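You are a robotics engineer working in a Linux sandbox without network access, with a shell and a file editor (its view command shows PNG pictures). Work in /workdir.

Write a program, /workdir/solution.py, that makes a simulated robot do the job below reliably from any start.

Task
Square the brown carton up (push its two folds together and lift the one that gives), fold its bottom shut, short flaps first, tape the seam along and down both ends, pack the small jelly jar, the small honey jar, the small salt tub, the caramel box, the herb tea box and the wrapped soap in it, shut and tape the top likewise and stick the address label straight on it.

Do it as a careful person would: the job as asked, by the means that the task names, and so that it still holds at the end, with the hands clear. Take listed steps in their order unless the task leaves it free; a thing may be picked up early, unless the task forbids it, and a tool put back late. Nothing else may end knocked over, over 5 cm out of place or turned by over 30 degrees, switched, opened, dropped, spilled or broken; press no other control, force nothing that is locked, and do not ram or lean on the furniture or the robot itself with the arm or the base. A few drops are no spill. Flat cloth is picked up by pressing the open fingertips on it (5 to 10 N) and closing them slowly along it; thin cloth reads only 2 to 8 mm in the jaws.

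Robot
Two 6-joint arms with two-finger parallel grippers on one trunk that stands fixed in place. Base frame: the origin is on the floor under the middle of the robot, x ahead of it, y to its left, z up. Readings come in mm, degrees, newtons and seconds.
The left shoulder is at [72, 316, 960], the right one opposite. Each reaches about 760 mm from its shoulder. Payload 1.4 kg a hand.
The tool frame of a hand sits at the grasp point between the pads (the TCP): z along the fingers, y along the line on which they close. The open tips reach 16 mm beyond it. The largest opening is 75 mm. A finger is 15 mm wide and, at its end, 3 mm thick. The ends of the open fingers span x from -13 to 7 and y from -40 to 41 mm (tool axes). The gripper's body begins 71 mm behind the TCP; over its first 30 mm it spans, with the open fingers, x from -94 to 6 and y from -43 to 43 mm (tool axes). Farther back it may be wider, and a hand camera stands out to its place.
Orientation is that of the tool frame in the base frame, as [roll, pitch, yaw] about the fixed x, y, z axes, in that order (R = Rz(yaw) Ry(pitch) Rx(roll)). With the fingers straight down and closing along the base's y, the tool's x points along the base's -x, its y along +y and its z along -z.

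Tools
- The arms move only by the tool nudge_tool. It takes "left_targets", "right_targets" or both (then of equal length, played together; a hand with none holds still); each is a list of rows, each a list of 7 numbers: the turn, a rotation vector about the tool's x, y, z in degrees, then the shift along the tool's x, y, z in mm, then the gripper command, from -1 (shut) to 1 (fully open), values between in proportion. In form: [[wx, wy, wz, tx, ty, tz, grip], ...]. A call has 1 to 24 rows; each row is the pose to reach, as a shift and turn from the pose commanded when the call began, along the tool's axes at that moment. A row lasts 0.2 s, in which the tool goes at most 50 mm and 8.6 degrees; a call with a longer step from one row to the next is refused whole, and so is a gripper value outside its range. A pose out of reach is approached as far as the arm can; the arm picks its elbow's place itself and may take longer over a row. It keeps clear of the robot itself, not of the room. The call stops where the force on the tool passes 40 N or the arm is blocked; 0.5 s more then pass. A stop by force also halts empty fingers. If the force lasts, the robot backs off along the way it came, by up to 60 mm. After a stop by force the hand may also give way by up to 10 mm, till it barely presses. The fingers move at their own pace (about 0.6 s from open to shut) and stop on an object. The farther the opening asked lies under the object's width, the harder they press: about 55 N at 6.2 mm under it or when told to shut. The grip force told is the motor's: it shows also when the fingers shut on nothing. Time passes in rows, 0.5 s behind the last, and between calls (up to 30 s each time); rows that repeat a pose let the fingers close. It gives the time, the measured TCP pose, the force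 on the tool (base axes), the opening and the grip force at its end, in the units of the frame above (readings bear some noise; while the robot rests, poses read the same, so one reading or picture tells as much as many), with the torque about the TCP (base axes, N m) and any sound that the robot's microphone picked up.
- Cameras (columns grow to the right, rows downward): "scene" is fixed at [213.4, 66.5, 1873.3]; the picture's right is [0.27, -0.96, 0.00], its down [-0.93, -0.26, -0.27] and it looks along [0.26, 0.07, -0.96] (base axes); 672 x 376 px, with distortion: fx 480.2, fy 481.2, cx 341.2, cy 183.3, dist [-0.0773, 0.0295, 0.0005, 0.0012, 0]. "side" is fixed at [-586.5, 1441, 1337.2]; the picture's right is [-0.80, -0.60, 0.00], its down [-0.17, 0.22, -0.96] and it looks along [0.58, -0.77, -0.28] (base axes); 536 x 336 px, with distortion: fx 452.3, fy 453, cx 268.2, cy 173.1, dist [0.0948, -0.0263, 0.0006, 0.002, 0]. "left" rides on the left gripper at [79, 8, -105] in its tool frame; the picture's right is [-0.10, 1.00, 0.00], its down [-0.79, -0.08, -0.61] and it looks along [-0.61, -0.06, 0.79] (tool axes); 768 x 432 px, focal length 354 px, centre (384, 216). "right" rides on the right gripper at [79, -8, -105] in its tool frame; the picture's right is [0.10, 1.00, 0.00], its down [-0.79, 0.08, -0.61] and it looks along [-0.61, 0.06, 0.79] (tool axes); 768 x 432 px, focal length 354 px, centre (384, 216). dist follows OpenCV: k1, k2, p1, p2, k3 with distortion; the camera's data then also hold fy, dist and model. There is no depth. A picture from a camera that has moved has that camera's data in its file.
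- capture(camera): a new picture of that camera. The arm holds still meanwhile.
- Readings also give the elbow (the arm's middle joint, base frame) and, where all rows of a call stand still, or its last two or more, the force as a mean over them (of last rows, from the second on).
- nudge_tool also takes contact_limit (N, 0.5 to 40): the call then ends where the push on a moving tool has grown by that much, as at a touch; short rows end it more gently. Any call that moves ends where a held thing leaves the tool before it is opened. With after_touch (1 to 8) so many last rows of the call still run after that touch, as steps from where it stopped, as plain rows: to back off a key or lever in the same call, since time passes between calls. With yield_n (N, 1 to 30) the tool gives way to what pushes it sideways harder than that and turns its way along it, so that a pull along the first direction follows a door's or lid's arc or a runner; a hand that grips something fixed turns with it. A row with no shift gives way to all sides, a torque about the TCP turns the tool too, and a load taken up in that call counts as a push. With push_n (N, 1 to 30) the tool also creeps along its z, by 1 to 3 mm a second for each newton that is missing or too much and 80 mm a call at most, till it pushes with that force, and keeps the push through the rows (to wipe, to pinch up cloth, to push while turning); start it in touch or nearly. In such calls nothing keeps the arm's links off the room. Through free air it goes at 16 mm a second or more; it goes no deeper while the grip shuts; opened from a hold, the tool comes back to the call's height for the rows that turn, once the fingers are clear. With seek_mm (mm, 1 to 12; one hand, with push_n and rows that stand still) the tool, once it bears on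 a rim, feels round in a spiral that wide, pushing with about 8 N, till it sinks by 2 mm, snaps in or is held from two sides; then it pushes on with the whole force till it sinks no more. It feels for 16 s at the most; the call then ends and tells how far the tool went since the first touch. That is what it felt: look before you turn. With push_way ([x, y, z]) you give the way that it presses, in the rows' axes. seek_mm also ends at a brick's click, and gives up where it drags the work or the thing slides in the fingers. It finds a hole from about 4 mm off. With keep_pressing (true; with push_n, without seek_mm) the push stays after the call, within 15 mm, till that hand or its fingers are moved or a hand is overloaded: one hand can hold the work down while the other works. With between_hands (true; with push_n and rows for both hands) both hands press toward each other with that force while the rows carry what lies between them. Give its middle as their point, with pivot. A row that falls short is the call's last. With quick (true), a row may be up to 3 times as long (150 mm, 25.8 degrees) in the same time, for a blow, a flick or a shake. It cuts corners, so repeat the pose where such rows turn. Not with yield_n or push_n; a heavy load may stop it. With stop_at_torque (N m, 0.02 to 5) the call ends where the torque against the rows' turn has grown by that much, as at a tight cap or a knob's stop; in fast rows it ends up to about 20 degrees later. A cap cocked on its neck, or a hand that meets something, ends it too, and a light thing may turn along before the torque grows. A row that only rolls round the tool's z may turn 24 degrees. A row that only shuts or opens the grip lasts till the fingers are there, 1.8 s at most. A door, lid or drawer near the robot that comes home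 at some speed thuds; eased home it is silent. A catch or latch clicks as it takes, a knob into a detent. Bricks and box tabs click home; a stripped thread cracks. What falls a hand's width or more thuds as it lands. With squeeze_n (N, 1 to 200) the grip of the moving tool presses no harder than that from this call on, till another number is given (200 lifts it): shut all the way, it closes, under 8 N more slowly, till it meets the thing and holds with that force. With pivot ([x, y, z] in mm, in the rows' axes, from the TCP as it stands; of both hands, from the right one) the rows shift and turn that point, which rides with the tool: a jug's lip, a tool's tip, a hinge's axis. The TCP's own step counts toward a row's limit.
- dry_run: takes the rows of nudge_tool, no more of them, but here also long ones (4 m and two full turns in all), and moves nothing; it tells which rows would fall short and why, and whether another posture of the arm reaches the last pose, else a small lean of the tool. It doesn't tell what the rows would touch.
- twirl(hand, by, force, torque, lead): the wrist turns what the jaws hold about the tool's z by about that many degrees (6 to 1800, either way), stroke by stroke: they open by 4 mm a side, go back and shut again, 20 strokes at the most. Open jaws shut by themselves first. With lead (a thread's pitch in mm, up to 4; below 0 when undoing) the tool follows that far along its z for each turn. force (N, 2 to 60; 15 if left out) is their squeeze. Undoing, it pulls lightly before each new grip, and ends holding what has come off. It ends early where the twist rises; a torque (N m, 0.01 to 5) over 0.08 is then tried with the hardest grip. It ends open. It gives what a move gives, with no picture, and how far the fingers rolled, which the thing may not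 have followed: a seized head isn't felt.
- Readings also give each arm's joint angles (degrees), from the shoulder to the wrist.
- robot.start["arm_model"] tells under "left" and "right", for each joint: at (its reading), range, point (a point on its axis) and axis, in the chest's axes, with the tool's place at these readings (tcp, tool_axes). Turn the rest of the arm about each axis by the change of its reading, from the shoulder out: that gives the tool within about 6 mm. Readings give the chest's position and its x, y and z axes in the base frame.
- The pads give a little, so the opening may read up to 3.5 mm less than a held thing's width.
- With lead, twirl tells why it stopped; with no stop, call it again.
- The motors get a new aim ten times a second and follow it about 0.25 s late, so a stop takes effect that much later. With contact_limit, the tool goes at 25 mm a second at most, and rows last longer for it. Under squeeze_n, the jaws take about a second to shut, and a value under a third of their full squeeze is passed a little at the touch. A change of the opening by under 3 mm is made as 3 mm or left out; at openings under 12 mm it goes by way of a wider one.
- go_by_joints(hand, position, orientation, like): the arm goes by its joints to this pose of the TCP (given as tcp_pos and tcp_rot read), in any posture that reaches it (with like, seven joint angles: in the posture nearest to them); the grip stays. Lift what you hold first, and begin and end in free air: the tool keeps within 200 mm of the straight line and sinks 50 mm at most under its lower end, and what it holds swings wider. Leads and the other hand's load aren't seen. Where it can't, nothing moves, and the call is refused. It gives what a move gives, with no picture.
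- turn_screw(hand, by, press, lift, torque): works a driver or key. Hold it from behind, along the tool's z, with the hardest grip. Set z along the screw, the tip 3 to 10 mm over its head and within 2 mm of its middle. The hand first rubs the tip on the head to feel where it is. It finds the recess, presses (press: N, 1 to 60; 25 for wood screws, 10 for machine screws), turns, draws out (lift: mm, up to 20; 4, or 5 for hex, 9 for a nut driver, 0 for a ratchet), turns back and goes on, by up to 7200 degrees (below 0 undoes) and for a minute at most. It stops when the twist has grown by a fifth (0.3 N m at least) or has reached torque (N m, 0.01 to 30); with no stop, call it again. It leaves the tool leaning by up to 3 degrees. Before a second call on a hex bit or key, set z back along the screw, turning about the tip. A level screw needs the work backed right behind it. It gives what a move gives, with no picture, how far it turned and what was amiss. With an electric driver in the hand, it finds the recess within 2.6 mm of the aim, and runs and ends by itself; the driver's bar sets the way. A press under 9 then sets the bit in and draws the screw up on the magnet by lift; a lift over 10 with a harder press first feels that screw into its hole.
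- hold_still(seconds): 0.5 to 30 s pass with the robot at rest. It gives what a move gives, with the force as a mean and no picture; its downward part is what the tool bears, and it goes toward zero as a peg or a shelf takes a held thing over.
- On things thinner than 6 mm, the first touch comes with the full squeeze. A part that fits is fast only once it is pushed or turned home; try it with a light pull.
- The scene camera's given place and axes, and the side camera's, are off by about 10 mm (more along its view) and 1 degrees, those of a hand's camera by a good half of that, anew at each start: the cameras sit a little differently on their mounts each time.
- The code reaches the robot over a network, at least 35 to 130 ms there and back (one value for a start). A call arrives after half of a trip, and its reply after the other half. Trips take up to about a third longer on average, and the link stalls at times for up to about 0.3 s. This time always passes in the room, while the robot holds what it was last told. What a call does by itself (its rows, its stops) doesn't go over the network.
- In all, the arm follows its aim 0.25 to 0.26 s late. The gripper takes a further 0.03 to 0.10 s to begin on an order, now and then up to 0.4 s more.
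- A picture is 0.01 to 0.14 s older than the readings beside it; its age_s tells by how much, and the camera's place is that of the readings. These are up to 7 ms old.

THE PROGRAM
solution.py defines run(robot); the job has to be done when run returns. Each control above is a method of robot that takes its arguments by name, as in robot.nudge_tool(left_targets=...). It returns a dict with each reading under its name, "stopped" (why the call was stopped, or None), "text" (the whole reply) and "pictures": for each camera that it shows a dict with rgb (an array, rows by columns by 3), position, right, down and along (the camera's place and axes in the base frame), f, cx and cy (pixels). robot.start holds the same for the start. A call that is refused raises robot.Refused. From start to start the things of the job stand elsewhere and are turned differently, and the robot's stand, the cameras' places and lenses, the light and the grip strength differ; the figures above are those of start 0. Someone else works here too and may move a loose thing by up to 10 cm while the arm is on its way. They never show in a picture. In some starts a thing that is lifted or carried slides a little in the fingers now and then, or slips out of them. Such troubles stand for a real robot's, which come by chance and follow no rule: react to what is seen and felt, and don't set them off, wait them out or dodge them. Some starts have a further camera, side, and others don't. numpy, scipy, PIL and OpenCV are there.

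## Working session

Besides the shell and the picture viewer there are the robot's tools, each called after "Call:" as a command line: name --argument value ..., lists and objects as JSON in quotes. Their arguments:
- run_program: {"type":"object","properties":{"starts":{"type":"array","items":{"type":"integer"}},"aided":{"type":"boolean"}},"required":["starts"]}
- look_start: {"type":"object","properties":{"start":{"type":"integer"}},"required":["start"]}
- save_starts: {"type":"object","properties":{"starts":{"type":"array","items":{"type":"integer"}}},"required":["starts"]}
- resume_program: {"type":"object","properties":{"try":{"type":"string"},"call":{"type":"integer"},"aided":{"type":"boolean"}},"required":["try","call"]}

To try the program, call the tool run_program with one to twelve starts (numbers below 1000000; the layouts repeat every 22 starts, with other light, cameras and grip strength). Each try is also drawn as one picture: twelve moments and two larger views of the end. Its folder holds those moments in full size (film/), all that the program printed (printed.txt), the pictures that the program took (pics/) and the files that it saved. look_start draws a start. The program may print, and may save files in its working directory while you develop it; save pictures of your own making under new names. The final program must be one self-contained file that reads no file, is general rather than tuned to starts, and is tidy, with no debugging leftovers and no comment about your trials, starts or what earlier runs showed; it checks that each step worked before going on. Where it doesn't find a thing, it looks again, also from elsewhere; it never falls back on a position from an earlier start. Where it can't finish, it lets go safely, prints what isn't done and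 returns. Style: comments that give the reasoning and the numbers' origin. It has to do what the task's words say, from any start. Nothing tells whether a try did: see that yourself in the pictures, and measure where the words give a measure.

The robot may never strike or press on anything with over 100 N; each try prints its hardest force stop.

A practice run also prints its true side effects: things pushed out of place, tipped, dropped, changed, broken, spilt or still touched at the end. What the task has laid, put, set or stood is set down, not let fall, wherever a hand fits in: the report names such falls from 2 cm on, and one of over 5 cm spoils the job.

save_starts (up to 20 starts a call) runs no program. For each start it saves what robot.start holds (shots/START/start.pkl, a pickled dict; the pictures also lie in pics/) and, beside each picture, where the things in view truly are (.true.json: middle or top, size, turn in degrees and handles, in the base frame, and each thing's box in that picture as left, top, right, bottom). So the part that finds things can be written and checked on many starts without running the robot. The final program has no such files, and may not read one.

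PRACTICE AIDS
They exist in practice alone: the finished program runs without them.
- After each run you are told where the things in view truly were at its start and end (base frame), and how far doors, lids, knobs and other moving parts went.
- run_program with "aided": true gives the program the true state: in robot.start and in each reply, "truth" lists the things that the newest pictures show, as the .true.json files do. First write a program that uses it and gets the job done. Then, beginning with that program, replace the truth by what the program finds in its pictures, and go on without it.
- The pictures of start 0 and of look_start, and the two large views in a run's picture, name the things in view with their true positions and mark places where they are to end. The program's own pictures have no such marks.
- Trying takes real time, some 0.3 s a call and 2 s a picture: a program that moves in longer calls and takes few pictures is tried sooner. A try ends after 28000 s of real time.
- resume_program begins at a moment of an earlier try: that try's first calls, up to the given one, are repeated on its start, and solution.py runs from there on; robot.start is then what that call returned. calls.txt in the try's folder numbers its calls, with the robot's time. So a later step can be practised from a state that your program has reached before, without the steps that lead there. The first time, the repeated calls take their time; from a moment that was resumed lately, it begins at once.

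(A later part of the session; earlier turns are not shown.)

```bash
cd /workdir; cat src/d_things.py src/e_survey.py
```

```text
# =====================================================================================
# The things of the job. Sizes are measured; colour classes take
# warm = (r - b) / sum, green = (2 g - r - b) / sum and the brightness, all against the table.
# =====================================================================================
def card(warm, green, bright):
    return ramp(warm, 0.04, 0.18)


def lit_card(warm, green, bright):
    return np.clip(warm * bright / 0.22, 0, 1.3)


def brown(warm, green, bright):
    return np.minimum(ramp(warm, 0.05, 0.11), ramp(abs(green), 0.11, 0.07))


def vivid(warm, green, bright):
    return ramp(np.hypot(warm, green), 0.03, 0.17)


def grey(warm, green, bright):
    return np.minimum(ramp(np.hypot(warm, green), 0.07, 0.035), ramp(bright, 1.7, 1.3))


def gold(warm, green, bright):
    return np.minimum(ramp(warm, 0.07, 0.13), ramp(green, 0.045, 0.085))


def amber(warm, green, bright):
    return np.minimum(ramp(warm, 0.15, 0.25), ramp(green, -0.03, 0.01))


def orange(warm, green, bright):
    return np.minimum(ramp(warm, 0.22, 0.3), ramp(abs(green + 0.07), 0.09, 0.05))


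def red(warm, green, bright):
    return ramp(green, -0.12, -0.22)


def blue(warm, green, bright):
    return ramp(warm, -0.05, -0.16)


def leaf(warm, green, bright):
    return ramp(green - warm, 0.03, 0.13)


def white(warm, green, bright):
    return np.minimum(ramp(bright, 0.95, 1.65), ramp(np.hypot(warm, green), 0.13, 0.07))


def dark(warm, green, bright):
    return np.minimum(ramp(bright, 0.9, 0.7), ramp(warm, 0.0, -0.06))


LONG, SHORT, FLAP, CARD = 220.0, 150.0, 76.0, 4.0
RIM = {'a': 47.0, 'n': 50.5}  # the flaps' creases over the walls' middle: short and long flaps
FLAPS = ('a+', 'a-', 'n+', 'n-')


class Carton(Thing):
    """x: the walls' middle (2), the long walls' heading, the walls' angle (90 is square), 4 flap angles.

    a runs along the long walls and n across them; a flap is named by the side that it hangs on.
    Lying, it rests on a long wall, with the flaps at work toward the robot; otherwise they are on top.
    """
    spread = V(25, 25, 10, 10, 6, 6, 6, 6)

    def __init__(self, x, state):
        super().__init__('carton', card, np.array(x, float))
        self.state = state  # 'lying', 'on flaps' or 'upright'

    def placed(self, x):
        """The middle and the axes: along the long walls, across them, toward the flaps at work."""
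        a = toward(x[2])
        if self.state == 'lying':
            return V(x[0], x[1], TABLE + CARD + SHORT / 2 * sind(x[3])), a, Z, np.cross(a, Z)
        return V(x[0], x[1], TABLE + RIM['n'] + (FLAP if self.state == 'on flaps' else CARD)), a, np.cross(Z, a), Z

    def panels(self, x):
        """Blocks for the walls, the flaps at work and the other flaps."""
        middle, a, n, w = self.placed(x)
        d = n * sind(x[3]) + a * cosd(x[3])
        walls, flaps, lower = [], [], []
        for key, angle in zip(FLAPS, x[4:]):
            sign, rim = (1 if key[1] == '+' else -1), RIM[key[0]]
            run, length, shift = (d, SHORT, a * LONG / 2) if key[0] == 'a' else (a, LONG, d * SHORT / 2)
            out = np.cross(run, w)
            out = out * np.sign(out @ shift) * sign
            wall = middle + sign * shift + out * CARD / 2
            walls.append(block(wall, (length / 2, rim, CARD / 2), np.c_[run, w, out]))
            for group, up, t in ((flaps, w, angle), (lower, -w, 90 * (self.state == 'upright'))):
                reach, face = up * cosd(t) - out * sind(t), up * sind(t) + out * cosd(t)
                hinge = wall + up * rim - out * CARD / 2
                group.append(block(hinge + reach * FLAP / 2 + face * CARD / 2,
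                                   (length / 2 - 3, FLAP / 2, CARD / 2), np.c_[run, reach, face]))
        return walls, flaps, lower

    def parts(self, x):
        return [corners(b) for group in self.panels(x) for b in group]

    def blocks(self):
        return sum(self.panels(self.x), [])

    @property
    def yaws(self):
        return self.x[2] + np.arange(-24, 25, 8)

    def probes(self):
        walls, flaps, lower = self.panels(np.r_[0, 0, 0, self.x[3:]])
        inside = np.concatenate([corners(block(b[0], b[1] * V(.8, .7, 0), b[2]))[::2] for b in walls + lower])
        outside = np.concatenate([corners(b) for b in walls]) * V(1.35, 1.45, 0)
        if self.state == 'lying':
            outside = grid((-145, 145), (-100, 0, 100), [0])
        return [(inside - Z * TABLE, card, 1), (outside[::4 if len(outside) > 8 else 1], card, 0)]

    def confirm(self, views, others, pose):
        self.x = np.r_[pose, self.x[3:]]
        fit(views, [self], others, reaches=(20, 14, 10, 7, 5, 3))
        return self.support > 0.45 and self.found > 60

    @property
    def top(self):
        """The middle of the face that the shut flaps make."""
        return self.placed(self.x)[0] + Z * (RIM['n'] + 2)

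    def expect(self, **angles):
        """Sets flap angles, named far (a+), near (a-), left (n+) and right (n-)."""
        for name, angle in angles.items():
            self.x[4 + ('far', 'near', 'left', 'right').index(name)] = angle


class Sheet(Thing):
    """The upper faces of the flat carton. Its cut edges lie in shadow, so these give the sharper outline."""
    spread = V(40, 40, 10)
    yaws = np.arange(-150, -29, 6)

    def __init__(self, x=None):
        super().__init__('flat carton', lit_card, x)

    def parts(self, x):
        a = toward(x[2])  # to the right; the short wall lies on the left and slopes down to its fold
        faces = []
        for u0, u1, w0, w1 in ((-185, -35, -47, 47), (-35, 185, -50.5, 50.5), (-182, -39, 47, 123),
                               (-182, -39, -123, -47), (-31, 181, 50.5, 126.5), (-31, 181, -126.5, -50.5)):
            faces.append(np.array([V(x[0], x[1], TABLE + 13 + min(u + 35, 0) * 0.035) + a * u + np.cross(Z, a) * w
                                   for u in (u0, u1) for w in (w0, w1)]))
        return faces

    def blocks(self):
        return [block(self.p + Z * 7, (185, 127, 7), rot(Z, self.x[2]))]

    def probes(self):
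        inside = grid(np.linspace(-165, 165, 6), np.linspace(-108, 108, 4), [10])
        outside = np.r_[grid((-205, 205), (-90, 0, 90), [5]), grid(np.linspace(-150, 150, 4), (-147, 147), [5])]
        return [(inside, card, 1), (outside, card, 0)]

    def confirm(self, views, others, pose):
        self.x = pose
        fit(views, [self], others, reaches=(20, 14, 8, 5, 3))
        return self.support > 0.3 and self.found > 60


def ring(radius, z, count=8):
    return toward(np.arange(count) * 360 / count) * radius + Z * z


def local(x, points):
    """Points given in a thing's own axes (heights over the table), in the base frame."""
    return V(x[0], x[1], TABLE) + np.asarray(points, float) @ rot(Z, x[2]).T


# Length, width and height, whether it is round, the colour of its top and that of its sides.
GOODS = {'herb tea box': (V(50, 50, 64), False, leaf, leaf), 'jelly jar': (V(52, 52, 62), True, gold, red),
         'salt tub': (V(50, 50, 60), True, brown, blue), 'caramel box': (V(52, 40, 60), False, vivid, orange),
         'honey jar': (V(52, 52, 62), True, gold, amber), 'soap': (V(54, 42, 34), False, white, None)}


class Item(Thing):
    yaws = (0,)

    def __init__(self, name):
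        self.size, self.round, self.top, self.side = GOODS[name]
        super().__init__(name, vivid if self.side else white)
        self.weight = 1.5 if self.round else 0.7

    def solid(self, x):
        length, width, height = self.size
        if self.round:
            return local(x, np.r_[ring(width / 2, 0, 20), ring(width / 2, height - 12, 20), ring(24, height, 20)])
        return local(x, grid((-length / 2, length / 2), (-width / 2, width / 2), (0, height)))

    def parts(self, x):
        # The soap's sides are as grey as the table: only its top stands out.
        return [self.solid(x) if self.side else self.solid(x)[1::2]]

    def bulk(self):
        return [self.solid(self.x)]

    def blocks(self):
        return [block(self.p + Z * self.size[2] / 2, self.size / 2, rot(Z, self.x[2]))]

    def probes(self):
        height = self.size[2]
        return [(ring(13, height, 6), self.top, 1), (ring(50, height), self.top, 0), (ring(60, 0), grey, 1)] \
            + [(ring(20, 12), self.side, 1)] * bool(self.side)

    def confirm(self, views, others, pose):
        trials = []
        for turn in (0,) if self.round else range(0, 90 if self.size[0] == self.size[1] else 180, 30):
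            super().confirm(views, others, pose + Z * turn)
            trials.append((self.support, self.found, self.x))
        self.support, self.found, self.x = max(trials, key=lambda t: t[0])
        return self.support > 0.45 and self.found > 15


class Gun(Thing):
    """x: the middle of the handle and the heading from there toward the roller. It lies on its side."""
    AXIS = 29.0  # the height of its middle plane
    yaws = np.arange(0, 360, 8)

    def __init__(self, x=None):
        super().__init__('tape gun', vivid, x)

    def parts(self, x):
        handle = np.r_[grid((-55, 69), (-12, 12), (17, 43)), grid((-55, 69), (-8, 8), (13, 47))]
        return [local(x, handle), local(x, np.r_[ring(53.5, 4, 24), ring(53.5, 55, 24)] + V(132, 25, 0))]

    def bulk(self):
        return self.parts(self.x) + [local(self.x, grid((190, 247), (-46, 0), (4, 54)))]

    def blocks(self):
        return [block(local(self.x, middle), half, rot(Z, self.x[2])) for middle, half in
                (((10, 0, 29), (66, 12, 17)), ((133, 20, 29), (54, 59, 29)), ((215, -23, 29), (33, 24, 29)))]

    def probes(self):
        return [(grid((-45, 0, 45), [0], [38]), red, 1), (ring(22, 54, 6) + V(133, 25, 0), red, 1),
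                (np.r_[grid((-45, 0, 45), (-30, 30), [38]), ring(47, 54) + V(133, 25, 0)], red, 0)]


class Label(Thing):
    """x: the label's middle on its feeder, and the heading from its free end to its far end."""
    HEIGHT = 75.0
    yaws = np.arange(-60, 61, 8)

    def __init__(self):
        super().__init__('label', white)

    def parts(self, x):
        return [local(x, grid((-57, 57), (-38, 38), [self.HEIGHT]))]

    def bulk(self):
        return [corners(b) for b in self.blocks()]

    def blocks(self):
        return [block(local(self.x, (26, 0, 37.5)), (59, 60, 37.5), rot(Z, self.x[2])),
                block(local(self.x, (-40, 0, 74)), (17, 38, 1), rot(Z, self.x[2]))]

    def probes(self):
        return [(grid((-50, -15, 15, 50), (-30, 30), [self.HEIGHT]), white, 1),
                (np.r_[grid((-5, 30, 65), (-49, 49), [self.HEIGHT]), grid([70], (-25, 0, 25), [self.HEIGHT])], dark, 1)]


class Board(Thing):
    """The card of instructions, 410 x 300, which leans back by 30 degrees. x: its foot's middle and facing."""
    yaws = np.arange(-16, 17, 4)
    LEAN = rot(Y, 30)

    def __init__(self):
        super().__init__('instruction board', brown)

    def face(self, points):
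        return V(*[(0, -u, w) for u, w in points]) @ self.LEAN.T + Z * 8

    def parts(self, x):
        return [local(x, self.face([(u, w) for u in (-205, 205) for w in (0, 300)]))]

    def blocks(self):
        return [block(local(self.x, self.face([(0, 150)])[0] + X * 40), (40, 205, 150), rot(Z, self.x[2]) @ self.LEAN)]

    def probes(self):
        drawn = [(u + d, w) for u, w in ((-152, 213), (-52, 222), (48, 226), (148, 228), (-150, 128), (-52, 138),
                                         (48, 120), (-100, 32), (100, 62)) for d in (-15, 15)]
        blank = [(u, w) for u in (-105, 0, 100) for w in (130, 225)] + [(u, w) for u in (-150, -50, 50, 150)
                                                                        for w in (90, 178)] + [(0, 50), (150, 135)]
        return [(self.face(drawn), brown, 1), (self.face(blank), brown, 0)]

    def bulk(self):
        return []

    def confirm(self, views, others, pose):
        self.x = pose
        return self.score > 0.3


def locate(views, thing, others, near=None, within=130):
    """Searches the table, or the part round `near`, and fits the best match. Tells whether it is convincing."""
    step = 10
    xs, ys = (np.arange(230, 960, step), np.arange(-650, 800, step)) if near is None else \
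        (np.arange(c - within, c + within + 1, step) for c in near[:2])
    poses, score = search(views, thing.probes(), xs, ys, thing.yaws,
                          [b for o in others if o is not thing and o.x is not None for b in o.blocks()])
    before = thing.x
    for _ in range(3):
        pose, thing.score = poses[score.argmax()], score.max()
        if thing.score < 0.03:
            break
        if thing.confirm(views, others, pose):
            return True
        score = score * (norm((poses - pose) * LEVEL) > 40)
    thing.x = before
    return False


def find_fence(views):
    """The y at which the grey table ends on the right. A fence may stand right there."""
    ys = np.arange(-440, -800, -10.0)
    points = grid(np.arange(430, 800, 20), ys, [TABLE]).reshape(-1, len(ys), 3)
    total, count = (a.sum(0) for a in sightings(views, grey, points))
    share = total / (count + 1)
    return ys[np.cumsum(share - 0.45).argmax()]


def find_front_edge(views):
    """The x at which the grey table begins."""
    xs = np.arange(520, 140, -10.0)
    points = grid(xs, np.arange(-450, 600, 15), [TABLE]).reshape(len(xs), -1, 3)
    total, count = (a.sum(1) for a in sightings(views, grey, points))
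    return xs[np.cumsum(total / (count + 1) - 0.45).argmax()]
# =====================================================================================
# Looking round. The hands take pictures of the flat carton from very different postures:
# as it must come out at one place in all of them, they tell each arm's errors.
# =====================================================================================
# Postures of the right hand, which the left one takes mirrored: TCP, then lean ahead, lean aside, spin, yaw.
REST = (240, -330, 990, 5, 0, 0, 0)
NEAR, FAR = (310, -350, 975, -6, 0, 0, -8), (400, -320, 960, 5, 10, -35, 0)
WIDE, WIDE_FAR = (310, -500, 990, 0, 0, 0, -35), (420, -480, 980, 10, 0, -20, -20)  # the left side has no fence
SIDEWAYS, AHEAD, ROLLED = (350, -290, 935, 0, 40, 30, 0), (290, -300, 980, 40, -10, 20, 0), (340, -300, 950, 40, 20, 100, 0)
ACROSS, OVER, BEYOND = (350, -30, 910, 30, 40, -30, 0), (330, -40, 920, 20, -20, 30, 0), (490, -40, 950, 40, 10, 90, 0)
WATCH = (300, -240, 1000, 25, 0, 0, 48)  # shows the middle of the table and doesn't hide it from above
ROUND = ((WIDE, NEAR), (WIDE_FAR, FAR), (SIDEWAYS, ACROSS), (ROLLED, OVER), (ROLLED, BEYOND), (AHEAD, ROLLED),
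         (OVER, ROLLED), (BEYOND, AHEAD), (ACROSS, SIDEWAYS), (NEAR, REST))


def posture(arm, numbers):
    x, y, z, ahead, aside, spin, yaw = numbers
    return V(x, y * arm.side, z), tool(ahead, aside * arm.side, spin * arm.side, yaw * arm.side)


def rest(bot, *arms, grip=None):
    """Takes the hands out of the way of the work and of the scene camera."""
    for arm in arms or bot.arms:
        if norm(arm.aim[0] - posture(arm, REST)[0]) > 5:
            bot.go(arm, *posture(arm, REST), grip)


def look_round(bot):
    views = []
    for pair in ((REST, REST),) + ROUND:
        moved = [arm for arm, new in zip(bot.arms, pair) if norm(arm.aim[0] - posture(arm, new)[0]) > 5]
        bot.move_both(*[(*posture(arm, new), 1) for arm, new in zip(bot.arms, pair)], by_joints=True)
        views += [bot.look(arm) for arm in moved + [None] * (not views)]
    return views


def calibrate(bot, views, things, reaches):
    fit(views, things, bot.things, reaches, calibrate=True)
    for view in views:
        view.place()


def survey(bot, views):
    for arm in bot.arms:
        find_mount(arm, [v for v in views if v.arm is arm])
    for view in views:
        view.place()
    bot.carton = Sheet()
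    poses, score = search(views[:5], bot.carton.probes(), np.arange(250, 720, 12), np.arange(-350, 400, 12), Sheet.yaws)
    if score.max() < 0.25:
        raise Failed('the flat carton is not to be seen')
    bot.carton.x = poses[score.argmax()]
    bot.things = [bot.carton]
    calibrate(bot, views, bot.things, (40, 30, 20, 12))
    calibrate(bot, views, bot.things, (8, 5, 3))
    bot.board, bot.gun, bot.label, bot.items = Board(), Gun(), Label(), [Item(name) for name in GOODS]
    for thing in [bot.board, bot.gun, bot.label] + bot.items:
        locate(views, thing, bot.things)
        bot.things.append(thing)
    calibrate(bot, views, [t for t in bot.things if t is not bot.board and t.x is not None], (4, 3, 3))
    bot.fence, bot.edge = find_fence(views), find_front_edge(views)
    bot.room.append(block((600, bot.fence - 100, 1000), (900, 100, 1000)))


def watch(bot, *arms):
    """Takes the hands to where they see the work."""
    for arm in arms:
        if norm(arm.aim[0] - posture(arm, WATCH)[0]) > 5:
            bot.go(arm, *posture(arm, WATCH), 1)


def follow(bot, thing, *cameras):
    """Finds a thing afresh, as it may have been moved, and tells how far. A camera is an arm, or None for the scene."""
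    before = thing.p
    views = [bot.look(camera) for camera in cameras]
    if not locate(views, thing, bot.things, before):
        views += [bot.look(camera) for camera in (None, *bot.arms) if camera not in cameras]
        if not locate(views, thing, bot.things, before, 220):
            raise Failed(f'the {thing.name} is not to be seen')
    return norm(thing.p - before)
```

```bash
cd /workdir; cat src/f_carry.py src/g_open.py src/i_tape.py dev/hooks.py dev/m.py dev/off.py
```

```text
# =====================================================================================
# Carrying the goods
# =====================================================================================
PINCH = V(-3, 0, 6)  # the middle of what the pads touch in a shallow grip
DEPTH = 15.0  # how far under a thing's top that point goes


def grips(item):
    """Tool axes that close level on the item: from all sides, leaning about the closing line."""
    headings = np.arange(0, 360, 15) if item.round else item.x[2] + np.arange(0, 360, 90)
    return np.array([tool(lean, yaw=h) for h in headings for lean in (0, -10, 10, -20, 20, 30, 40)])


def rate_grips(bot, arm, item, Rs, p, gap=75):
    """The merit of coming down with these tool axes on the item as it would stand at p."""
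    tcps = (p + Z * (item.size[2] - DEPTH) - Rs @ PINCH)[:, None] + V(0 * Z, 65 * Z)
    return bot.rate(arm, tcps, Rs[:, None], gap, bot.obstacles(item), room=15) + 12 * (-Rs[:, 2, 2] - 1)


def width_in(item, R):
    return item.size[1] if item.round else abs(R[:, 1] @ rot(Z, item.x[2])) @ item.size


def take(bot, arm, item, choose):
    """Picks the item up with the tool axes that choose() gives for it as it stands."""
    for _ in range(4):
        R, yaw = choose(), item.x[2]
        bot.go(arm, item.p + Z * (item.size[2] + 55), R, 1, point=PINCH)
        if follow(bot, item, arm) > 25 or not item.round and abs(wrap(item.x[2] - yaw, 90)) > 20:
            continue
        R = R if item.round else rot(Z, wrap(item.x[2] - yaw, 90)) @ R
        p, width = item.p + Z * (item.size[2] - DEPTH), width_in(item, R)
        bot.play({arm: arm.plan([(p + Z * 40, R), (p + Z * 15,), (p,)], PINCH, step=20)})
        if arm.at(PINCH)[2] < p[2] + 8:  # otherwise a finger stands on something
            # Thin cartons are spoilt by a hard grip; glass is heavier and takes more.
            bot.play({arm: arm.plan([(None, None, -1)])}, squeeze_n=25 if item.round else 12)
            if abs(arm.gap - width + 1) < 6:
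                arm.load = item.weight, PINCH + R.T @ Z * (DEPTH - item.size[2] / 2)
                arm.held, item.grasp = V((*arm.load[1], 33)), (R, item.x[2])
                bot.move(arm, p + Z * 80, point=PINCH, step=25)
                if arm.gap > width - 8:
                    bot.things.remove(item)
                    return
                arm.load = arm.held = None
        bot.play({arm: arm.plan([(None, None, 1), (p + Z * 80,)], PINCH)})
    raise Failed(f'the {item.name} could not be picked up')


def put(bot, arm, item, p, R, rise=70):
    """Sets the held item down at p with the tool at R. Tells whether it stayed in the hand that long."""
    width, grip = width_in(item, item.grasp[0]), p + Z * (item.size[2] - DEPTH)
    bot.go(arm, grip + Z * rise, R, point=PINCH)
    held = arm.gap > width - 8
    if held:
        bot.play({arm: arm.plan([(grip + Z * 15,)], PINCH, step=25) + arm.plan([(grip,)], PINCH, rows=1)})
        held = arm.gap > width - 8
    arm.load = arm.held = None
    bot.move(arm, grip=opening(min(75, width + 12)))
    bot.move(arm, grip + Z * rise, point=PINCH, step=25)
    item.x = V(p[0], p[1], item.grasp[1] + heading(R @ item.grasp[0].T @ X))
    bot.things.append(item)
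    return held


def hand_for(bot, item):
    return bot.left if item.round else bot.right


def set_aside(bot, item, zone):
    """Moves an item to a free place outside the zone where the upright hand reaches it well."""
    arm = hand_for(bot, item)
    spots = grid(np.arange(max(bot.edge + 55, 290), 620, 15), np.arange(bot.fence + 85, 660, 15), [TABLE])
    out = norm((spots - base(arm.side)) * LEVEL)
    room = distance(spots + Z * 30, bot.obstacles(item))
    merit = np.minimum(room, 85) + np.minimum(distance(spots, zone) - 40, 0) * 3 - 0.02 * norm(spots - item.p) \
        - np.maximum(out - 450, 0) * 0.5 - np.maximum(270 - out, 0)
    spot = spots[merit.argmax()]
    turns = np.array([rot(Z, turn) for turn in range(-90, 91, 15)])

    def places(R):
        return rate_grips(bot, arm, item, turns @ R, spot) - 0.02 * abs(np.arange(-90, 91, 15))

    def choose():
        Rs = grips(item)
        merit = rate_grips(bot, arm, item, Rs, item.p)
        return Rs[max(merit.argsort()[-10:], key=lambda i: merit[i] + places(Rs[i]).max())]

    take(bot, arm, item, choose)
    put(bot, arm, item, spot, turns[places(item.grasp[0]).argmax()] @ item.grasp[0])
# =====================================================================================
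# Making room, squaring the carton up and standing it on its top flaps
# =====================================================================================
def fixtures(bot):
    return bot.obstacles(bot.carton, *bot.items)


def rim(half_length, half_width, z):
    u, w = np.linspace(-half_length, half_length, 9), np.linspace(-half_width, half_width, 7)
    return np.r_[grid(u, w[[0, -1]], [z]), grid(u[[0, -1]], w, [z])]


def flap_grip(carton):
    """Where and how the left hand holds the near short flap: leaning along it, so that it can do so lying and standing."""
    middle, _, axes = carton.panels(carton.x)[1][1]
    run, reach, face = axes.T
    return middle + reach * 18 + run * 28, frame(-reach * cosd(30) - run * sind(30), face)


def choose_places(bot):
    """Where the flat carton is squared, where it stands for its bottom and where for its top.

    Standing, the seam has to run at about -33 degrees: then the gun reaches both ends and the left hand still
    fits beside it. Each place is the one near the best for the arms that the fixtures and the table's edge leave.
    """
    L, R, blocks = bot.left, bot.right, fixtures(bot)

    def rate(arm, poses, gap):
        merit = bot.rate(arm, V(*[p for p, _ in poses])[:, None], V(*[A for _, A in poses])[:, None], gap, blocks,
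                         other=((), ()))
        return merit + 2 * np.minimum(merit - 20, 0)

    def room(xs, points, enough):
        gaps = V(*[distance(local(x, points), blocks[1:]).min() for x in xs])
        return np.minimum(gaps, enough) + 10 * np.minimum(gaps - 12, 0)

    xs = grid(np.arange(420, 541, 15), np.arange(-125, 41, 15), (-114, -106, -98, -90, -82))
    merit = room(xs, np.r_[rim(185, 127, 10), rim(140, 90, 10)], 25) - 0.06 * norm((xs - V(470, -70, -94)) * V(1, 1, 3))
    merit -= np.maximum(0, bot.edge + 70 + 185 * abs(cosd(xs[:, 2])) - xs[:, 0])
    for arm, A, at, gap in ((L, tool(5, -35), (-205, 0, 25), 0), (R, tool(5), (205, 0, 25), 0),
                            (R, tool(25, -10), (10, 0, 142), 0), (R, tool(22, 35), (-70, 0, 125), 75)):
        merit += rate(arm, [(local(x, at + rot(Z, 90) @ A @ -TIP), rot(Z, x[2] + 90) @ A) for x in xs], gap)
    merit += rate(L, [flap_grip(Carton((*local(x, -65 * X)[:2], x[2], 82, 0, 0, 0, 0), 'lying')) for x in xs], 20)
    bot.flat_place, bot.places = xs[merit.argmax()], {}
    xs = grid(np.arange(420, 541, 10), np.arange(-70, 61, 10), (-25, -29, -33, -37))
    for state, x0 in (('on flaps', 455), ('upright', 490)):
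        cartons = [Carton((*x, 90, 0, 0, 0, 0), state) for x in xs]
        merit = room(xs, rim(130, 82, 40), 45) - 0.08 * norm((xs - V(x0, -15, -33)) * V(1, 1, 6))
        merit += rate(L, [flap_grip(c) for c in cartons], 20) - 0.6 * np.maximum(0, bot.edge + 115 - xs[:, 0])
        for along, angle in ((128, 95), (-128, 38)):
            merit += rate(R, [gun_hand(c, along, -55, angle) for c in cartons], 24)
        bot.places[state] = xs[merit.argmax()]


def drag_way(bot):
    """Poses of the sheet from where it lies to its place, bent round what stands in the way."""
    t, blocks = np.linspace(0, 1, 9)[:, None], fixtures(bot)[1:]
    straight = bot.carton.x + (bot.flat_place - bot.carton.x) * t

    def merit(bend):
        room = V(*[distance(local(x, rim(185, 127, 10)), blocks).min() for x in straight + 4 * t * (1 - t) * bend])
        return np.minimum(room, 15).sum() - 0.1 * norm(bend * V(1, 1, 3))

    return straight + 4 * t * (1 - t) * max(grid((-50, -25, 0, 25), (-40, 0, 40), (-10, 0, 10)), key=merit)


def work_zone(bot, way=()):
    """Where no goods may stand: the sheet's way, the hands at its folds, and the carton as it is swung round."""
    zone = [block(local(x, 0 * X), (190, 132, 99), rot(Z, x[2])) for x in way]
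    zone.append(block(local(bot.flat_place, (-35, 0, 0)), (265, 135, 99), rot(Z, bot.flat_place[2])))
    return zone + [block(local(x, 0 * X), (125, 125, 99), rot(Z, turn)) for x in bot.places.values() for turn in (0, 30, 60)]


def make_room(bot):
    zone = work_zone(bot, drag_way(bot))
    for item in sorted(bot.items, key=lambda item: distance(item.p, zone)):
        if distance(item.p, zone) < 30:
            set_aside(bot, item, zone)


def drag(bot):
    """Slides the sheet to its place under two fingertips. They press with 5 N, which takes 1.6 N to drag."""
    sheet, spots = bot.carton, V((-85, -25, 12), (85, -25, 13))
    for _ in range(4):
        watch(bot, *bot.arms)
        follow(bot, sheet, None, *bot.arms)
        if norm((sheet.x - bot.flat_place) * V(1, 1, 3)) < 25:
            return
        make_room(bot)
        paths = V(*[local(x, spots) for x in drag_way(bot)]).swapaxes(0, 1)
        for arm, path in zip(bot.arms, paths):
            Rs = V(*[tool(ahead, 12 * arm.side, yaw=yaw * arm.side) for ahead in range(0, 50, 10) for yaw in (0, 20)])
            merit = bot.rate(arm, path[None] - (Rs @ TIP)[:, None], Rs[:, None], 0, fixtures(bot)) - 10 * Rs[:, 0, 2]
            bot.go(arm, path[0] + Z * 50, Rs[merit.argmax()], -1, point=TIP)
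        if follow(bot, sheet, None, *bot.arms) > 25:
            continue
        bot.move_both(*[(path[0] + Z * 5,) for path in paths], point=TIP, step=20)
        plans = {}
        for arm, path in zip(bot.arms, paths):
            pulls = [(b, None, None, 1.6 * (b - a) / max(norm(b - a), 2) - 5 * Z) for a, b in zip(path, path[1:])]
            plans[arm] = arm.plan([(path[0], None, None, -5 * Z)] + pulls + [(None, None, None, -5 * Z)], TIP, rows=2)
        bot.play(plans)
        bot.move_both(*[(path[-1] + Z * 70, None, None, 0 * X) for path in paths], point=TIP, rows=4)
    raise Failed('the flat carton could not be slid into reach')


CAP = V(-3, -10, 2)  # where a corner of the carton sits between the open fingers


def open_tube(bot):
    """Pushes the folds together and lifts the right one, which gives, up and over to the hinges' limit.

    The folds are round and only give when the left finger bears low on its fold and the right one high.
    The left finger is the stop; the right one pushes along the diagonal, ever less as the tube opens.
    """
    L, R, sheet = bot.left, bot.right, bot.carton
    for _ in range(3):
        a, yaw = toward(sheet.x[2]), sheet.x[2] + 90
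        stop = sheet.p - a * 185
        bot.go(L, stop - a * 22 + Z * 50, tool(5, -35, yaw=yaw), -1, point=TIP)
        bot.go(R, stop + a * 392 + Z * 50, tool(5, yaw=yaw), -1, point=TIP)
        if follow(bot, sheet, None, L, R) < 8:
            break
    a = toward(sheet.x[2])
    stop = sheet.p - a * 185

    def fold(angle):
        return stop + a * (LONG + SHORT * cosd(angle)) + Z * (CARD + SHORT * sind(angle))

    def push(angle, force, offset, left_axes=None, right_axes=None, point=TIP):
        diagonal = unit(stop - fold(angle)) * force
        bot.play({L: L.plan([(None, left_axes, None, -diagonal * LEVEL - Z)], TIP, rows=4),
                  R: R.plan([(fold(angle) + offset, right_axes, None, diagonal)], point, rows=4)})

    bot.move_both((stop - a * 15 + Z * 5,), (stop + a * 385 + Z * 2,), point=TIP, rows=3)
    bot.move_both((stop - a * 3 + Z * 5, None, None, 3 * a - 2 * Z),
                  (stop + a * 373 + Z * 2, None, None, -3 * a - Z), point=TIP, rows=3)
    bot.move_both((None, None, None, 12 * a - 3 * Z), (None, None, None, -12 * a - Z), point=TIP, rows=3)
    bot.move(R, stop + a * 373 + Z * 25, force=-12 * a, point=TIP, rows=3)
    span = norm(R.at(TIP) - L.at(TIP))
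    for force in (17, 21, 24, 27, 30):
        bot.move_both((None, None, None, force * a - 3 * Z), (None, None, None, -force * a), point=TIP, rows=2)
        st(bot)
        if span - norm(R.at(TIP) - L.at(TIP)) > 9:
            break
    for angle, force in ((13, 16), (22, 14), (32, 12), (45, 9), (60, 7), (75, 5), (90, 4), (100, 3)):
        push(angle, force, 4 * a - 10 * Z, tool(5, -max(35, angle - 62), yaw=yaw), tool(5 + angle / 5, -angle / 10, yaw=yaw))
    st(bot)
    # The card springs back to about 50 degrees. From there the open fingers cap the corner and press it right over.
    bot.play({R: R.plan([(fold(angle) + 4 * a - 10 * Z, None, None, 0 * X) for angle in (85, 70, 55, 40)]
                        + [(fold(40) + 30 * a + 40 * Z,)], TIP, step=15)})
    st(bot)
    bot.move(R, fold(48) + 30 * a + 40 * Z, tool(15, 35, yaw=yaw), 1, point=CAP)
    bot.move(R, fold(48) + 4 * a + 4 * Z, point=CAP, step=15)
    for angle, force in ((60, 5), (75, 4), (90, 3)):
        push(angle, force, 4 * a + 4 * Z, point=CAP)
    bot.play({L: L.plan([(None, None, None, a - Z)], TIP, rows=4),
              R: R.plan([(fold(105) + 4 * a + 4 * Z, None, None, -a - 7 * Z)], CAP, rows=4)})
    bot.move(L, stop - a * 90 + Z * 130, tool(5, -30, yaw=yaw), force=0 * X, point=TIP)
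    bot.play({R: R.plan([(fold(angle) + 4 * a + 4 * Z, tool(22, 35, yaw=yaw), None, -8 * Z) for angle in (120, 135)],
                        CAP, step=10)})
    st(bot)
    bot.call('hold_still', seconds=15)  # the creases take a set with time
    bot.play({R: R.plan([(fold(angle) + 4 * a + 4 * Z, None, None, 0 * X) for angle in (120, 105, 90)]
                        + [(fold(85) + 50 * a + 60 * Z,)], CAP, step=10)})
    tube = Carton((*(stop + a * (LONG / 2 + 12))[:2], sheet.x[2], 80, 0, 0, 0, 0), 'lying')
    bot.things[0] = bot.carton = tube
    watch(bot, L, R)
    follow(bot, tube, None, L, R)


def stand(bot, state):
    """The left hand takes the left short flap and swings the carton up on its other end, at the work place."""
    L, carton = bot.left, bot.carton
    for _ in range(4):
        grip, R = flap_grip(carton)
        bot.go(L, grip + carton.placed(carton.x)[3] * 30 + Z * 100, rot(R[:, 1], 20) @ R, 0.2)
        if follow(bot, carton, None, L, bot.right) < 12:
            break
    middle, a, n, w = carton.placed(carton.x)
    grip, R = flap_grip(carton)
    bot.move(L, grip + w * 42 + Z * 25, rot(R[:, 1], 12) @ R)
    bot.move(L, grip, R, step=12)
    bot.play({L: L.plan([(None, None, -1)])}, squeeze_n=200)
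    if not 1 < L.gap < 8:
        raise Failed('the flap was missed')
    L.load = 1.2, R.T @ (middle - grip)
    goal = Carton(np.r_[bot.places[state], carton.x[3:]], state)
    turn, ways = rotvec(flap_grip(goal)[1] @ R.T), []
    end = goal.placed(goal.x)[0]
    for t in np.linspace(0, 1, 6):
        T = rv(turn * t)
        p = (middle + (end - middle) * t) * LEVEL + Z * (TABLE + 25 - 15 * t + abs(T[2] @ np.c_[a, n, w]) @ V(112, 77, 127))
        ways.append((p + T @ (grip - middle), T @ R))
    bot.play({L: L.plan(ways, step=25, turn=5)})
    L.load = None
    bot.move(L, end + T @ (grip - middle), step=8)
    bot.things[0] = bot.carton = goal
# =====================================================================================
# Taping. The gun's axes: u from the handle to the roller, v toward the blade, w up as it lies.
# =====================================================================================
# The hand takes the handle from above with its camera toward the roller, leaning 20 degrees to clear the roll.
GUN_GRIP, GUN_GRIP_AT = frame(V(sind(20), 0, -cosd(20)), -Y), V(45, 0, -8)
ROLLER = V(235, -33, 0)
ROLLER_IN_HAND = (ROLLER - GUN_GRIP_AT) @ GUN_GRIP


def gun_axes(a, angle):
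    """The gun upright, to be drawn along -a, with its handle `angle` over the level."""
    u, v = a * cosd(angle) - Z * sind(angle), a * sind(angle) + Z * cosd(angle)
    return np.c_[u, v, np.cross(u, v)]


def gun_hand(carton, along, over, angle):
    """The hand's pose with the roller's middle so far along the seam and so high over the top."""
    a = toward(carton.x[2])
    R = gun_axes(a, angle) @ GUN_GRIP
    return carton.top + a * along + Z * over - R @ ROLLER_IN_HAND, R
# ---------------- dev hooks (never in the final file) ----------------
import pickle,glob,sys,time,os,json,traceback
np.set_printoptions(precision=1,suppress=True,linewidth=200)
_log=open('log.txt','w',buffering=1) if os.path.basename(os.getcwd())[:3].isdigit() else sys.stdout
def LOG(*a): print(*a,file=_log)
DEV={'n':0,'truth':{},'tn':{},'pics':[]}
_call=Bot.call
def _c(self,name,**kw):
    r=_call(self,name,**kw); DEV['n']+=1
    if name=='capture':
        for t in r.get('truth',[]): DEV['truth'][t['name']]=t; DEV['tn'][t['name']]=DEV['n']
        DEV['pics'].append(dict(n=DEV['n'],cam=kw['camera'],pic={k:v for k,v in r['pictures'][kw['camera']].items() if k!='rgb'},r=dict({k:v for k,v in self.reading.items() if k not in('pictures','text','arm_model')},truth=r.get('truth',[])),
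            arms={a.name:{k:(np.copy(getattr(a,k)) if k in('lag','error') else getattr(a,k)) for k in('lag','error','load','push','held')} for a in self.arms},scene_error=self.scene_error.copy(),stage=DEV.get('stage'),things=[(type(t).__name__,t.name,getattr(t,'state',None),None if t.x is None else np.copy(t.x)) for t in self.things]))
    ex=[l for l in r['text'].split('\n') if any(w in l for w in('heard','leant','out of reach','slip','left the'))]
    if r.get('stopped') or ex: LOG('   !',DEV['n'],r.get('stopped') or '',' '.join(ex)[:200])
    return r
Bot.call=_c
def _who():
    f=sys._getframe(2); o=[]
    while f and len(o)<2:
        if f.f_code.co_name not in('move','move_both','play','_p','<listcomp>','<lambda>'): o.append(f'{f.f_code.co_name}')
        f=f.f_back
    return '<'.join(o)
_play=Bot.play
def _p(self,plans,**kw):
    clear={a:self.clearance(a,np.array([r[0] for r in pl]),(pl[-1][1]+1)*37.5,self.room+[b for t in self.things if t.x is not None and t.name in('instruction board','label') for b in t.blocks()],True).min() for a,pl in plans.items()}
    ok=_play(self,plans,**kw)
    LOG(f"#{DEV['n']} t{self.reading['clock']:.0f} {_who()}",*[f"| {a.name[0]} {a.at(TIP).round().astype(int)} e{(a.pose()[0]-a.aim[0]).round().astype(int)} f{a.felt(a.push[1] if a.push is not None else TIP).round(1)} g{a.gap:.0f}"+(f' CLEAR{clear[a]:.0f}' if clear[a]<5 else '') for a in plans])
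    return ok
Bot.play=_p
NAMES={'herb tea box':'herb tea box','jelly jar':'small jelly jar','salt tub':'small salt tub','caramel box':'caramel box','honey jar':'small honey jar','soap':'wrapped soap','label':'address label','tape gun':'red tape gun'}
def err(t,T):
    u=T.get(NAMES.get(t.name))
    if t.name=='flat carton' and 'brown carton' in T: u=T['brown carton']; return t.x-np.r_[(V(*u['centre'])+toward(u['yaw'])*75)[:2],u['yaw']]
    if u is None or t.x is None: return None
    if t.name=='tape gun': return np.r_[t.x[:2]-u['handles'][0][:2],wrap(t.x[2]-u['yaw'])]
    if t.name=='label': return np.r_[t.x[:2]-u['centre'][:2],wrap(t.x[2]-u['yaw']-90)]
    return np.r_[t.x[:2]-u['centre'][:2],0 if t.round else wrap(t.x[2]-u['yaw'],90 if 'tea' in t.name else 180)]
def ctruth(fresh=3):
    T={k:t for k,t in DEV['truth'].items() if DEV['tn'][k]>DEV['n']-fresh}; o=''
    for k in ('brown carton','brown carton inside'):
        if k in T: t=T[k]; o+=f" {k[6:7]}{k[13:15]} {[int(v) for v in t.get('centre',t.get('top'))]} yaw {t.get('yaw')} tilt {t.get('tilt')};"
    for k,t in sorted(T.items(),key=lambda kt:kt[0].split()[::-1]):
        if 'now' in t: o+=' '+''.join(w[0] for w in k.split()[2:4])+f"={t['now']:.0f}"
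    return o
def st(bot,cam='scene'): bot.call('capture',camera=cam); LOG('      TRUE',ctruth(1))
def save(bot,name):
    robot,bot.robot,r=bot.robot,None,bot.reading; bot.reading=None
    pickle.dump((DEV['n'],r['clock'],r['left_tcp_pos'],r['right_tcp_pos'],DEV['truth']),open(f'ck_{name}.key','wb'))
    arms=[{k:v for k,v in a.__dict__.items() if k!='bot'} for a in bot.arms]
    def flat(v):
        if isinstance(v,Thing): return ('THING',id(v),type(v).__name__,{k:(('FN',x.__name__) if callable(x) else x) for k,x in v.__dict__.items()})
        if isinstance(v,Arm): return ('ARM',v.name)
        return [flat(x) for x in v] if isinstance(v,list) else v
    pickle.dump((arms,{k:flat(v) for k,v in bot.__dict__.items() if k not in('left','right','arms','robot','reading')}),open(f'ck_{name}.pkl','wb'))
    bot.robot,bot.reading=robot,r; LOG(f'CKPT {name} call {DEV["n"]} t {r["clock"]:.0f}')
def load(bot,f):
    arms,rest_=pickle.load(open(f,'rb')); made={}
    for a,d in zip(bot.arms,arms): a.__dict__.update(d)
    def un(v):
        if isinstance(v,tuple) and len(v) and isinstance(v[0],str):
            if v[0]=='FN': return globals()[v[1]]
            if v[0]=='ARM': return getattr(bot,v[1])
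            if v[0]=='THING':
                if v[1] not in made: t=made[v[1]]=object.__new__(globals()[v[2]]); t.__dict__.update({k:un(x) for k,x in v[3].items()})
                return made[v[1]]
        return [un(x) for x in v] if isinstance(v,list) else v
    bot.__dict__.update({k:un(v) for k,v in rest_.items()})
def restore(bot):
    r=bot.reading
    if r['clock']<1: return None
    for f in sorted(glob.glob('/workdir/runs/*/ck_*.key'))[::-1]:
        n,c,l,rr,T=pickle.load(open(f,'rb'))
        if abs(c-r['clock'])<.3 and norm(V(*l)-r['left_tcp_pos'])<1 and norm(V(*rr)-r['right_tcp_pos'])<1:
            load(bot,f[:-3]+'pkl'); DEV['n']=n; DEV['truth']=T; DEV['tn']={k:-99 for k in T}; LOG('restored',f); return os.path.basename(f)[3:-4]
    raise Exception('no checkpoint')
def stages(robot,steps):
    bot=Bot(robot); at=restore(bot)
    try:
        for name,f in steps:
            if at and name!=at: continue
            at=None; DEV['stage']=name; save(bot,name); f(bot)
        save(bot,'end'); print('DONE',round(bot.reading['clock']))
    except Exception as e:
        LOG('FAILED',DEV['stage'],traceback.format_exc()[-900:] if not isinstance(e,Failed) else e); print('FAILED',DEV['stage'],repr(e)[:200])
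    pickle.dump(DEV['pics'],open('pics.pkl','wb'))
def report(bot):
    for t in bot.things:
        e=err(t,DEV['truth']); LOG('   ',t.name,None if t.x is None else t.x.round(),'err',e,round(t.support,2),t.found)

_follow=follow
def follow(bot,thing,*cams):
    t0=time.process_time(); d=_follow(bot,thing,*cams)
    LOG(f'    saw {thing.name} {thing.x.round()} moved {d:.0f} sup {thing.support:.2f}/{thing.found} sc {thing.score:.2f} cpu {time.process_time()-t0:.1f} err',err(thing,DEV['truth']),ctruth(len(cams)) if isinstance(thing,Carton) else ''); return d
def s_survey(bot):
    survey(bot,look_round(bot)); report(bot); LOG('fence',bot.fence,'edge',bot.edge,bot.scene_error)
def s_room(bot):
    choose_places(bot); LOG('places',bot.flat_place,bot.places); make_room(bot)
def s_stand(bot):
    stand(bot,'on flaps'); follow(bot,bot.carton,None,bot.right)
def run(robot): stages(robot,[('survey',s_survey),('room',s_room),('drag',drag),('open',open_tube),('stand',s_stand)])
"""offline harness"""
import glob,pickle,sys,os,time,json
exec('\n'.join(open(f).read() for f in sorted(glob.glob('/workdir/src/*.py'))+['/workdir/dev/hooks.py']))
sys.path.insert(0,'/workdir'); from mont import mont
class Fake: pass
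def blank():
    r=Fake(); r.start=pickle.load(open('/workdir/shots/17/start.pkl','rb')); return Bot(r)
def folder(run,s): return f'/workdir/runs/{int(run):03d}_start{s}'
def state(run,s,ck):
    b=blank(); load(b,f'{folder(run,s)}/ck_{ck}.pkl'); return b
def pictures(run,s,pick=lambda L:True,raw=False,b=None):
    """views as the program had them; raw: without calibration"""
    d=folder(run,s); b=b or blank(); views=[]; T={}
    Ls=pickle.load(open(d+'/pics.pkl','rb')); files=sorted(glob.glob(d+'/pics/*.png'))[-len(Ls):]
    for L,file in zip(Ls,files):
        assert L['cam'] in file
        if not pick(L): continue
        b.reading=L['r']
        for a in b.arms:
            a.__dict__.update({k:v for k,v in L['arms'][a.name].items() if k!='error'})
            if not raw: a.error[:]=L['arms'][a.name]['error']; a.recalibrate()
        if not raw: b.scene_error[:]=L['scene_error']
        v=View(dict(L['pic'],rgb=cv2.imread(file)[:,:,::-1].copy()),b,getattr(b,L['cam'],None)); v.L=L; views.append(v)
        T.update({t['name']:t for t in L['r'].get('truth',[])})
    return b,views,T
def draw(v,things,others=()):
    im=np.clip(v.rgb*120,0,255).astype(np.uint8)[:,:,::-1].copy(); im[v.hidden>0]=im[v.hidden>0]//2+V(60,0,0).astype(np.uint8)
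    for t in things:
        if t.x is None: continue
        rows,h=outline(v,t,others)
        if len(rows):
            o,d=find_edges(v.map(t.colour),h,rows,3)
            for r,o,d in zip(rows,o,d): cv2.circle(im,tuple(np.rint(r[3:5]).astype(int).tolist()),1,(0,255,0) if d>.2 and abs(o)<2 else (0,0,255),-1)
    return im[::-1,::-1].copy() if v.arm else im
class Sim:
    """ideal stand-in: arms go where told; for catching bugs and clearances"""
    def __init__(s,b): s.b=b; s.t=0
    def reading(s):
        r=dict(s.b.reading); r.update(clock=s.t,stopped=None,text='')
        for a in s.b.arms:
            p,R,_=forward(a.side,a.goal); r[a.name+'_tcp_pos']=p; r[a.name+'_tcp_rot']=Rotation.from_matrix(R).as_euler('xyz',degrees=True)
            g=(a.grip+1)*37.5; r[a.name+'_finger_gap']=g if g>1 else s.width(a)
        return r
    def width(s,a):
        p,R=a.aim
        if a.held is not None and len(a.held)==1: return s.w
        for t in s.b.items:
            if norm(t.p+Z*45-p)<35: s.w=width_in(t,R)-1; return s.w
        return 3 if DEV.get('flap',1) else 0
    def nudge_tool(s,**k): s.t+=.5+.2*len(k.get('left_targets') or k['right_targets']); return s.reading()
    def hold_still(s,seconds): s.t+=seconds; return s.reading()
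def dry(b,*fs,verbose=0):
    global follow,st,LOG
    b.robot=Sim(b); b.reading=b.robot.reading(); st=lambda *a:None
    def follow(bot,t,*c):
        if isinstance(t,Sheet) and DEV.get('dragged'): t.x=bot.flat_place.copy()
        return 0
    out=[]; mins={}
    def play(self,plans,**kw):
        for a,pl in plans.items():
            q=np.array([r[0] for r in pl]); m=np.minimum(q-Q_LO,Q_HI-q).min(); m=min(m,(q[:,2]-FORE_BEND-20).min())
            c=self.clearance(a,q,(pl[-1][1]+1)*37.5,self.obstacles(self.carton,*[t for t in self.items if a.held is not None or norm(t.p-a.aim[0])<170 and abs(a.aim[1][2,1])<.05 and a.grip>-1]),True).min()
            who=_who(); k=who.split('<')[-1] if who.startswith('go<') else who.split('<')[0]; k=k+a.name[0].upper()
            mins[k]=np.minimum(mins.get(k,(99,99)),(m,c))
            if who.startswith('drag') and len(pl)>15: DEV['dragged']=1
        return _p(self,plans,**kw)
    Bot.play=play; LOG=print if verbose else (lambda *a:None); DEV['dragged']=0
    try:
        for f in fs: f(b)
    except Failed as e: print('FAILED',e)
    print(f't{b.robot.t:.0f}',' '.join(f'{k}:{m:.0f}/{c:.0f}' for k,(m,c) in mins.items() if m<10 or c<10))
```

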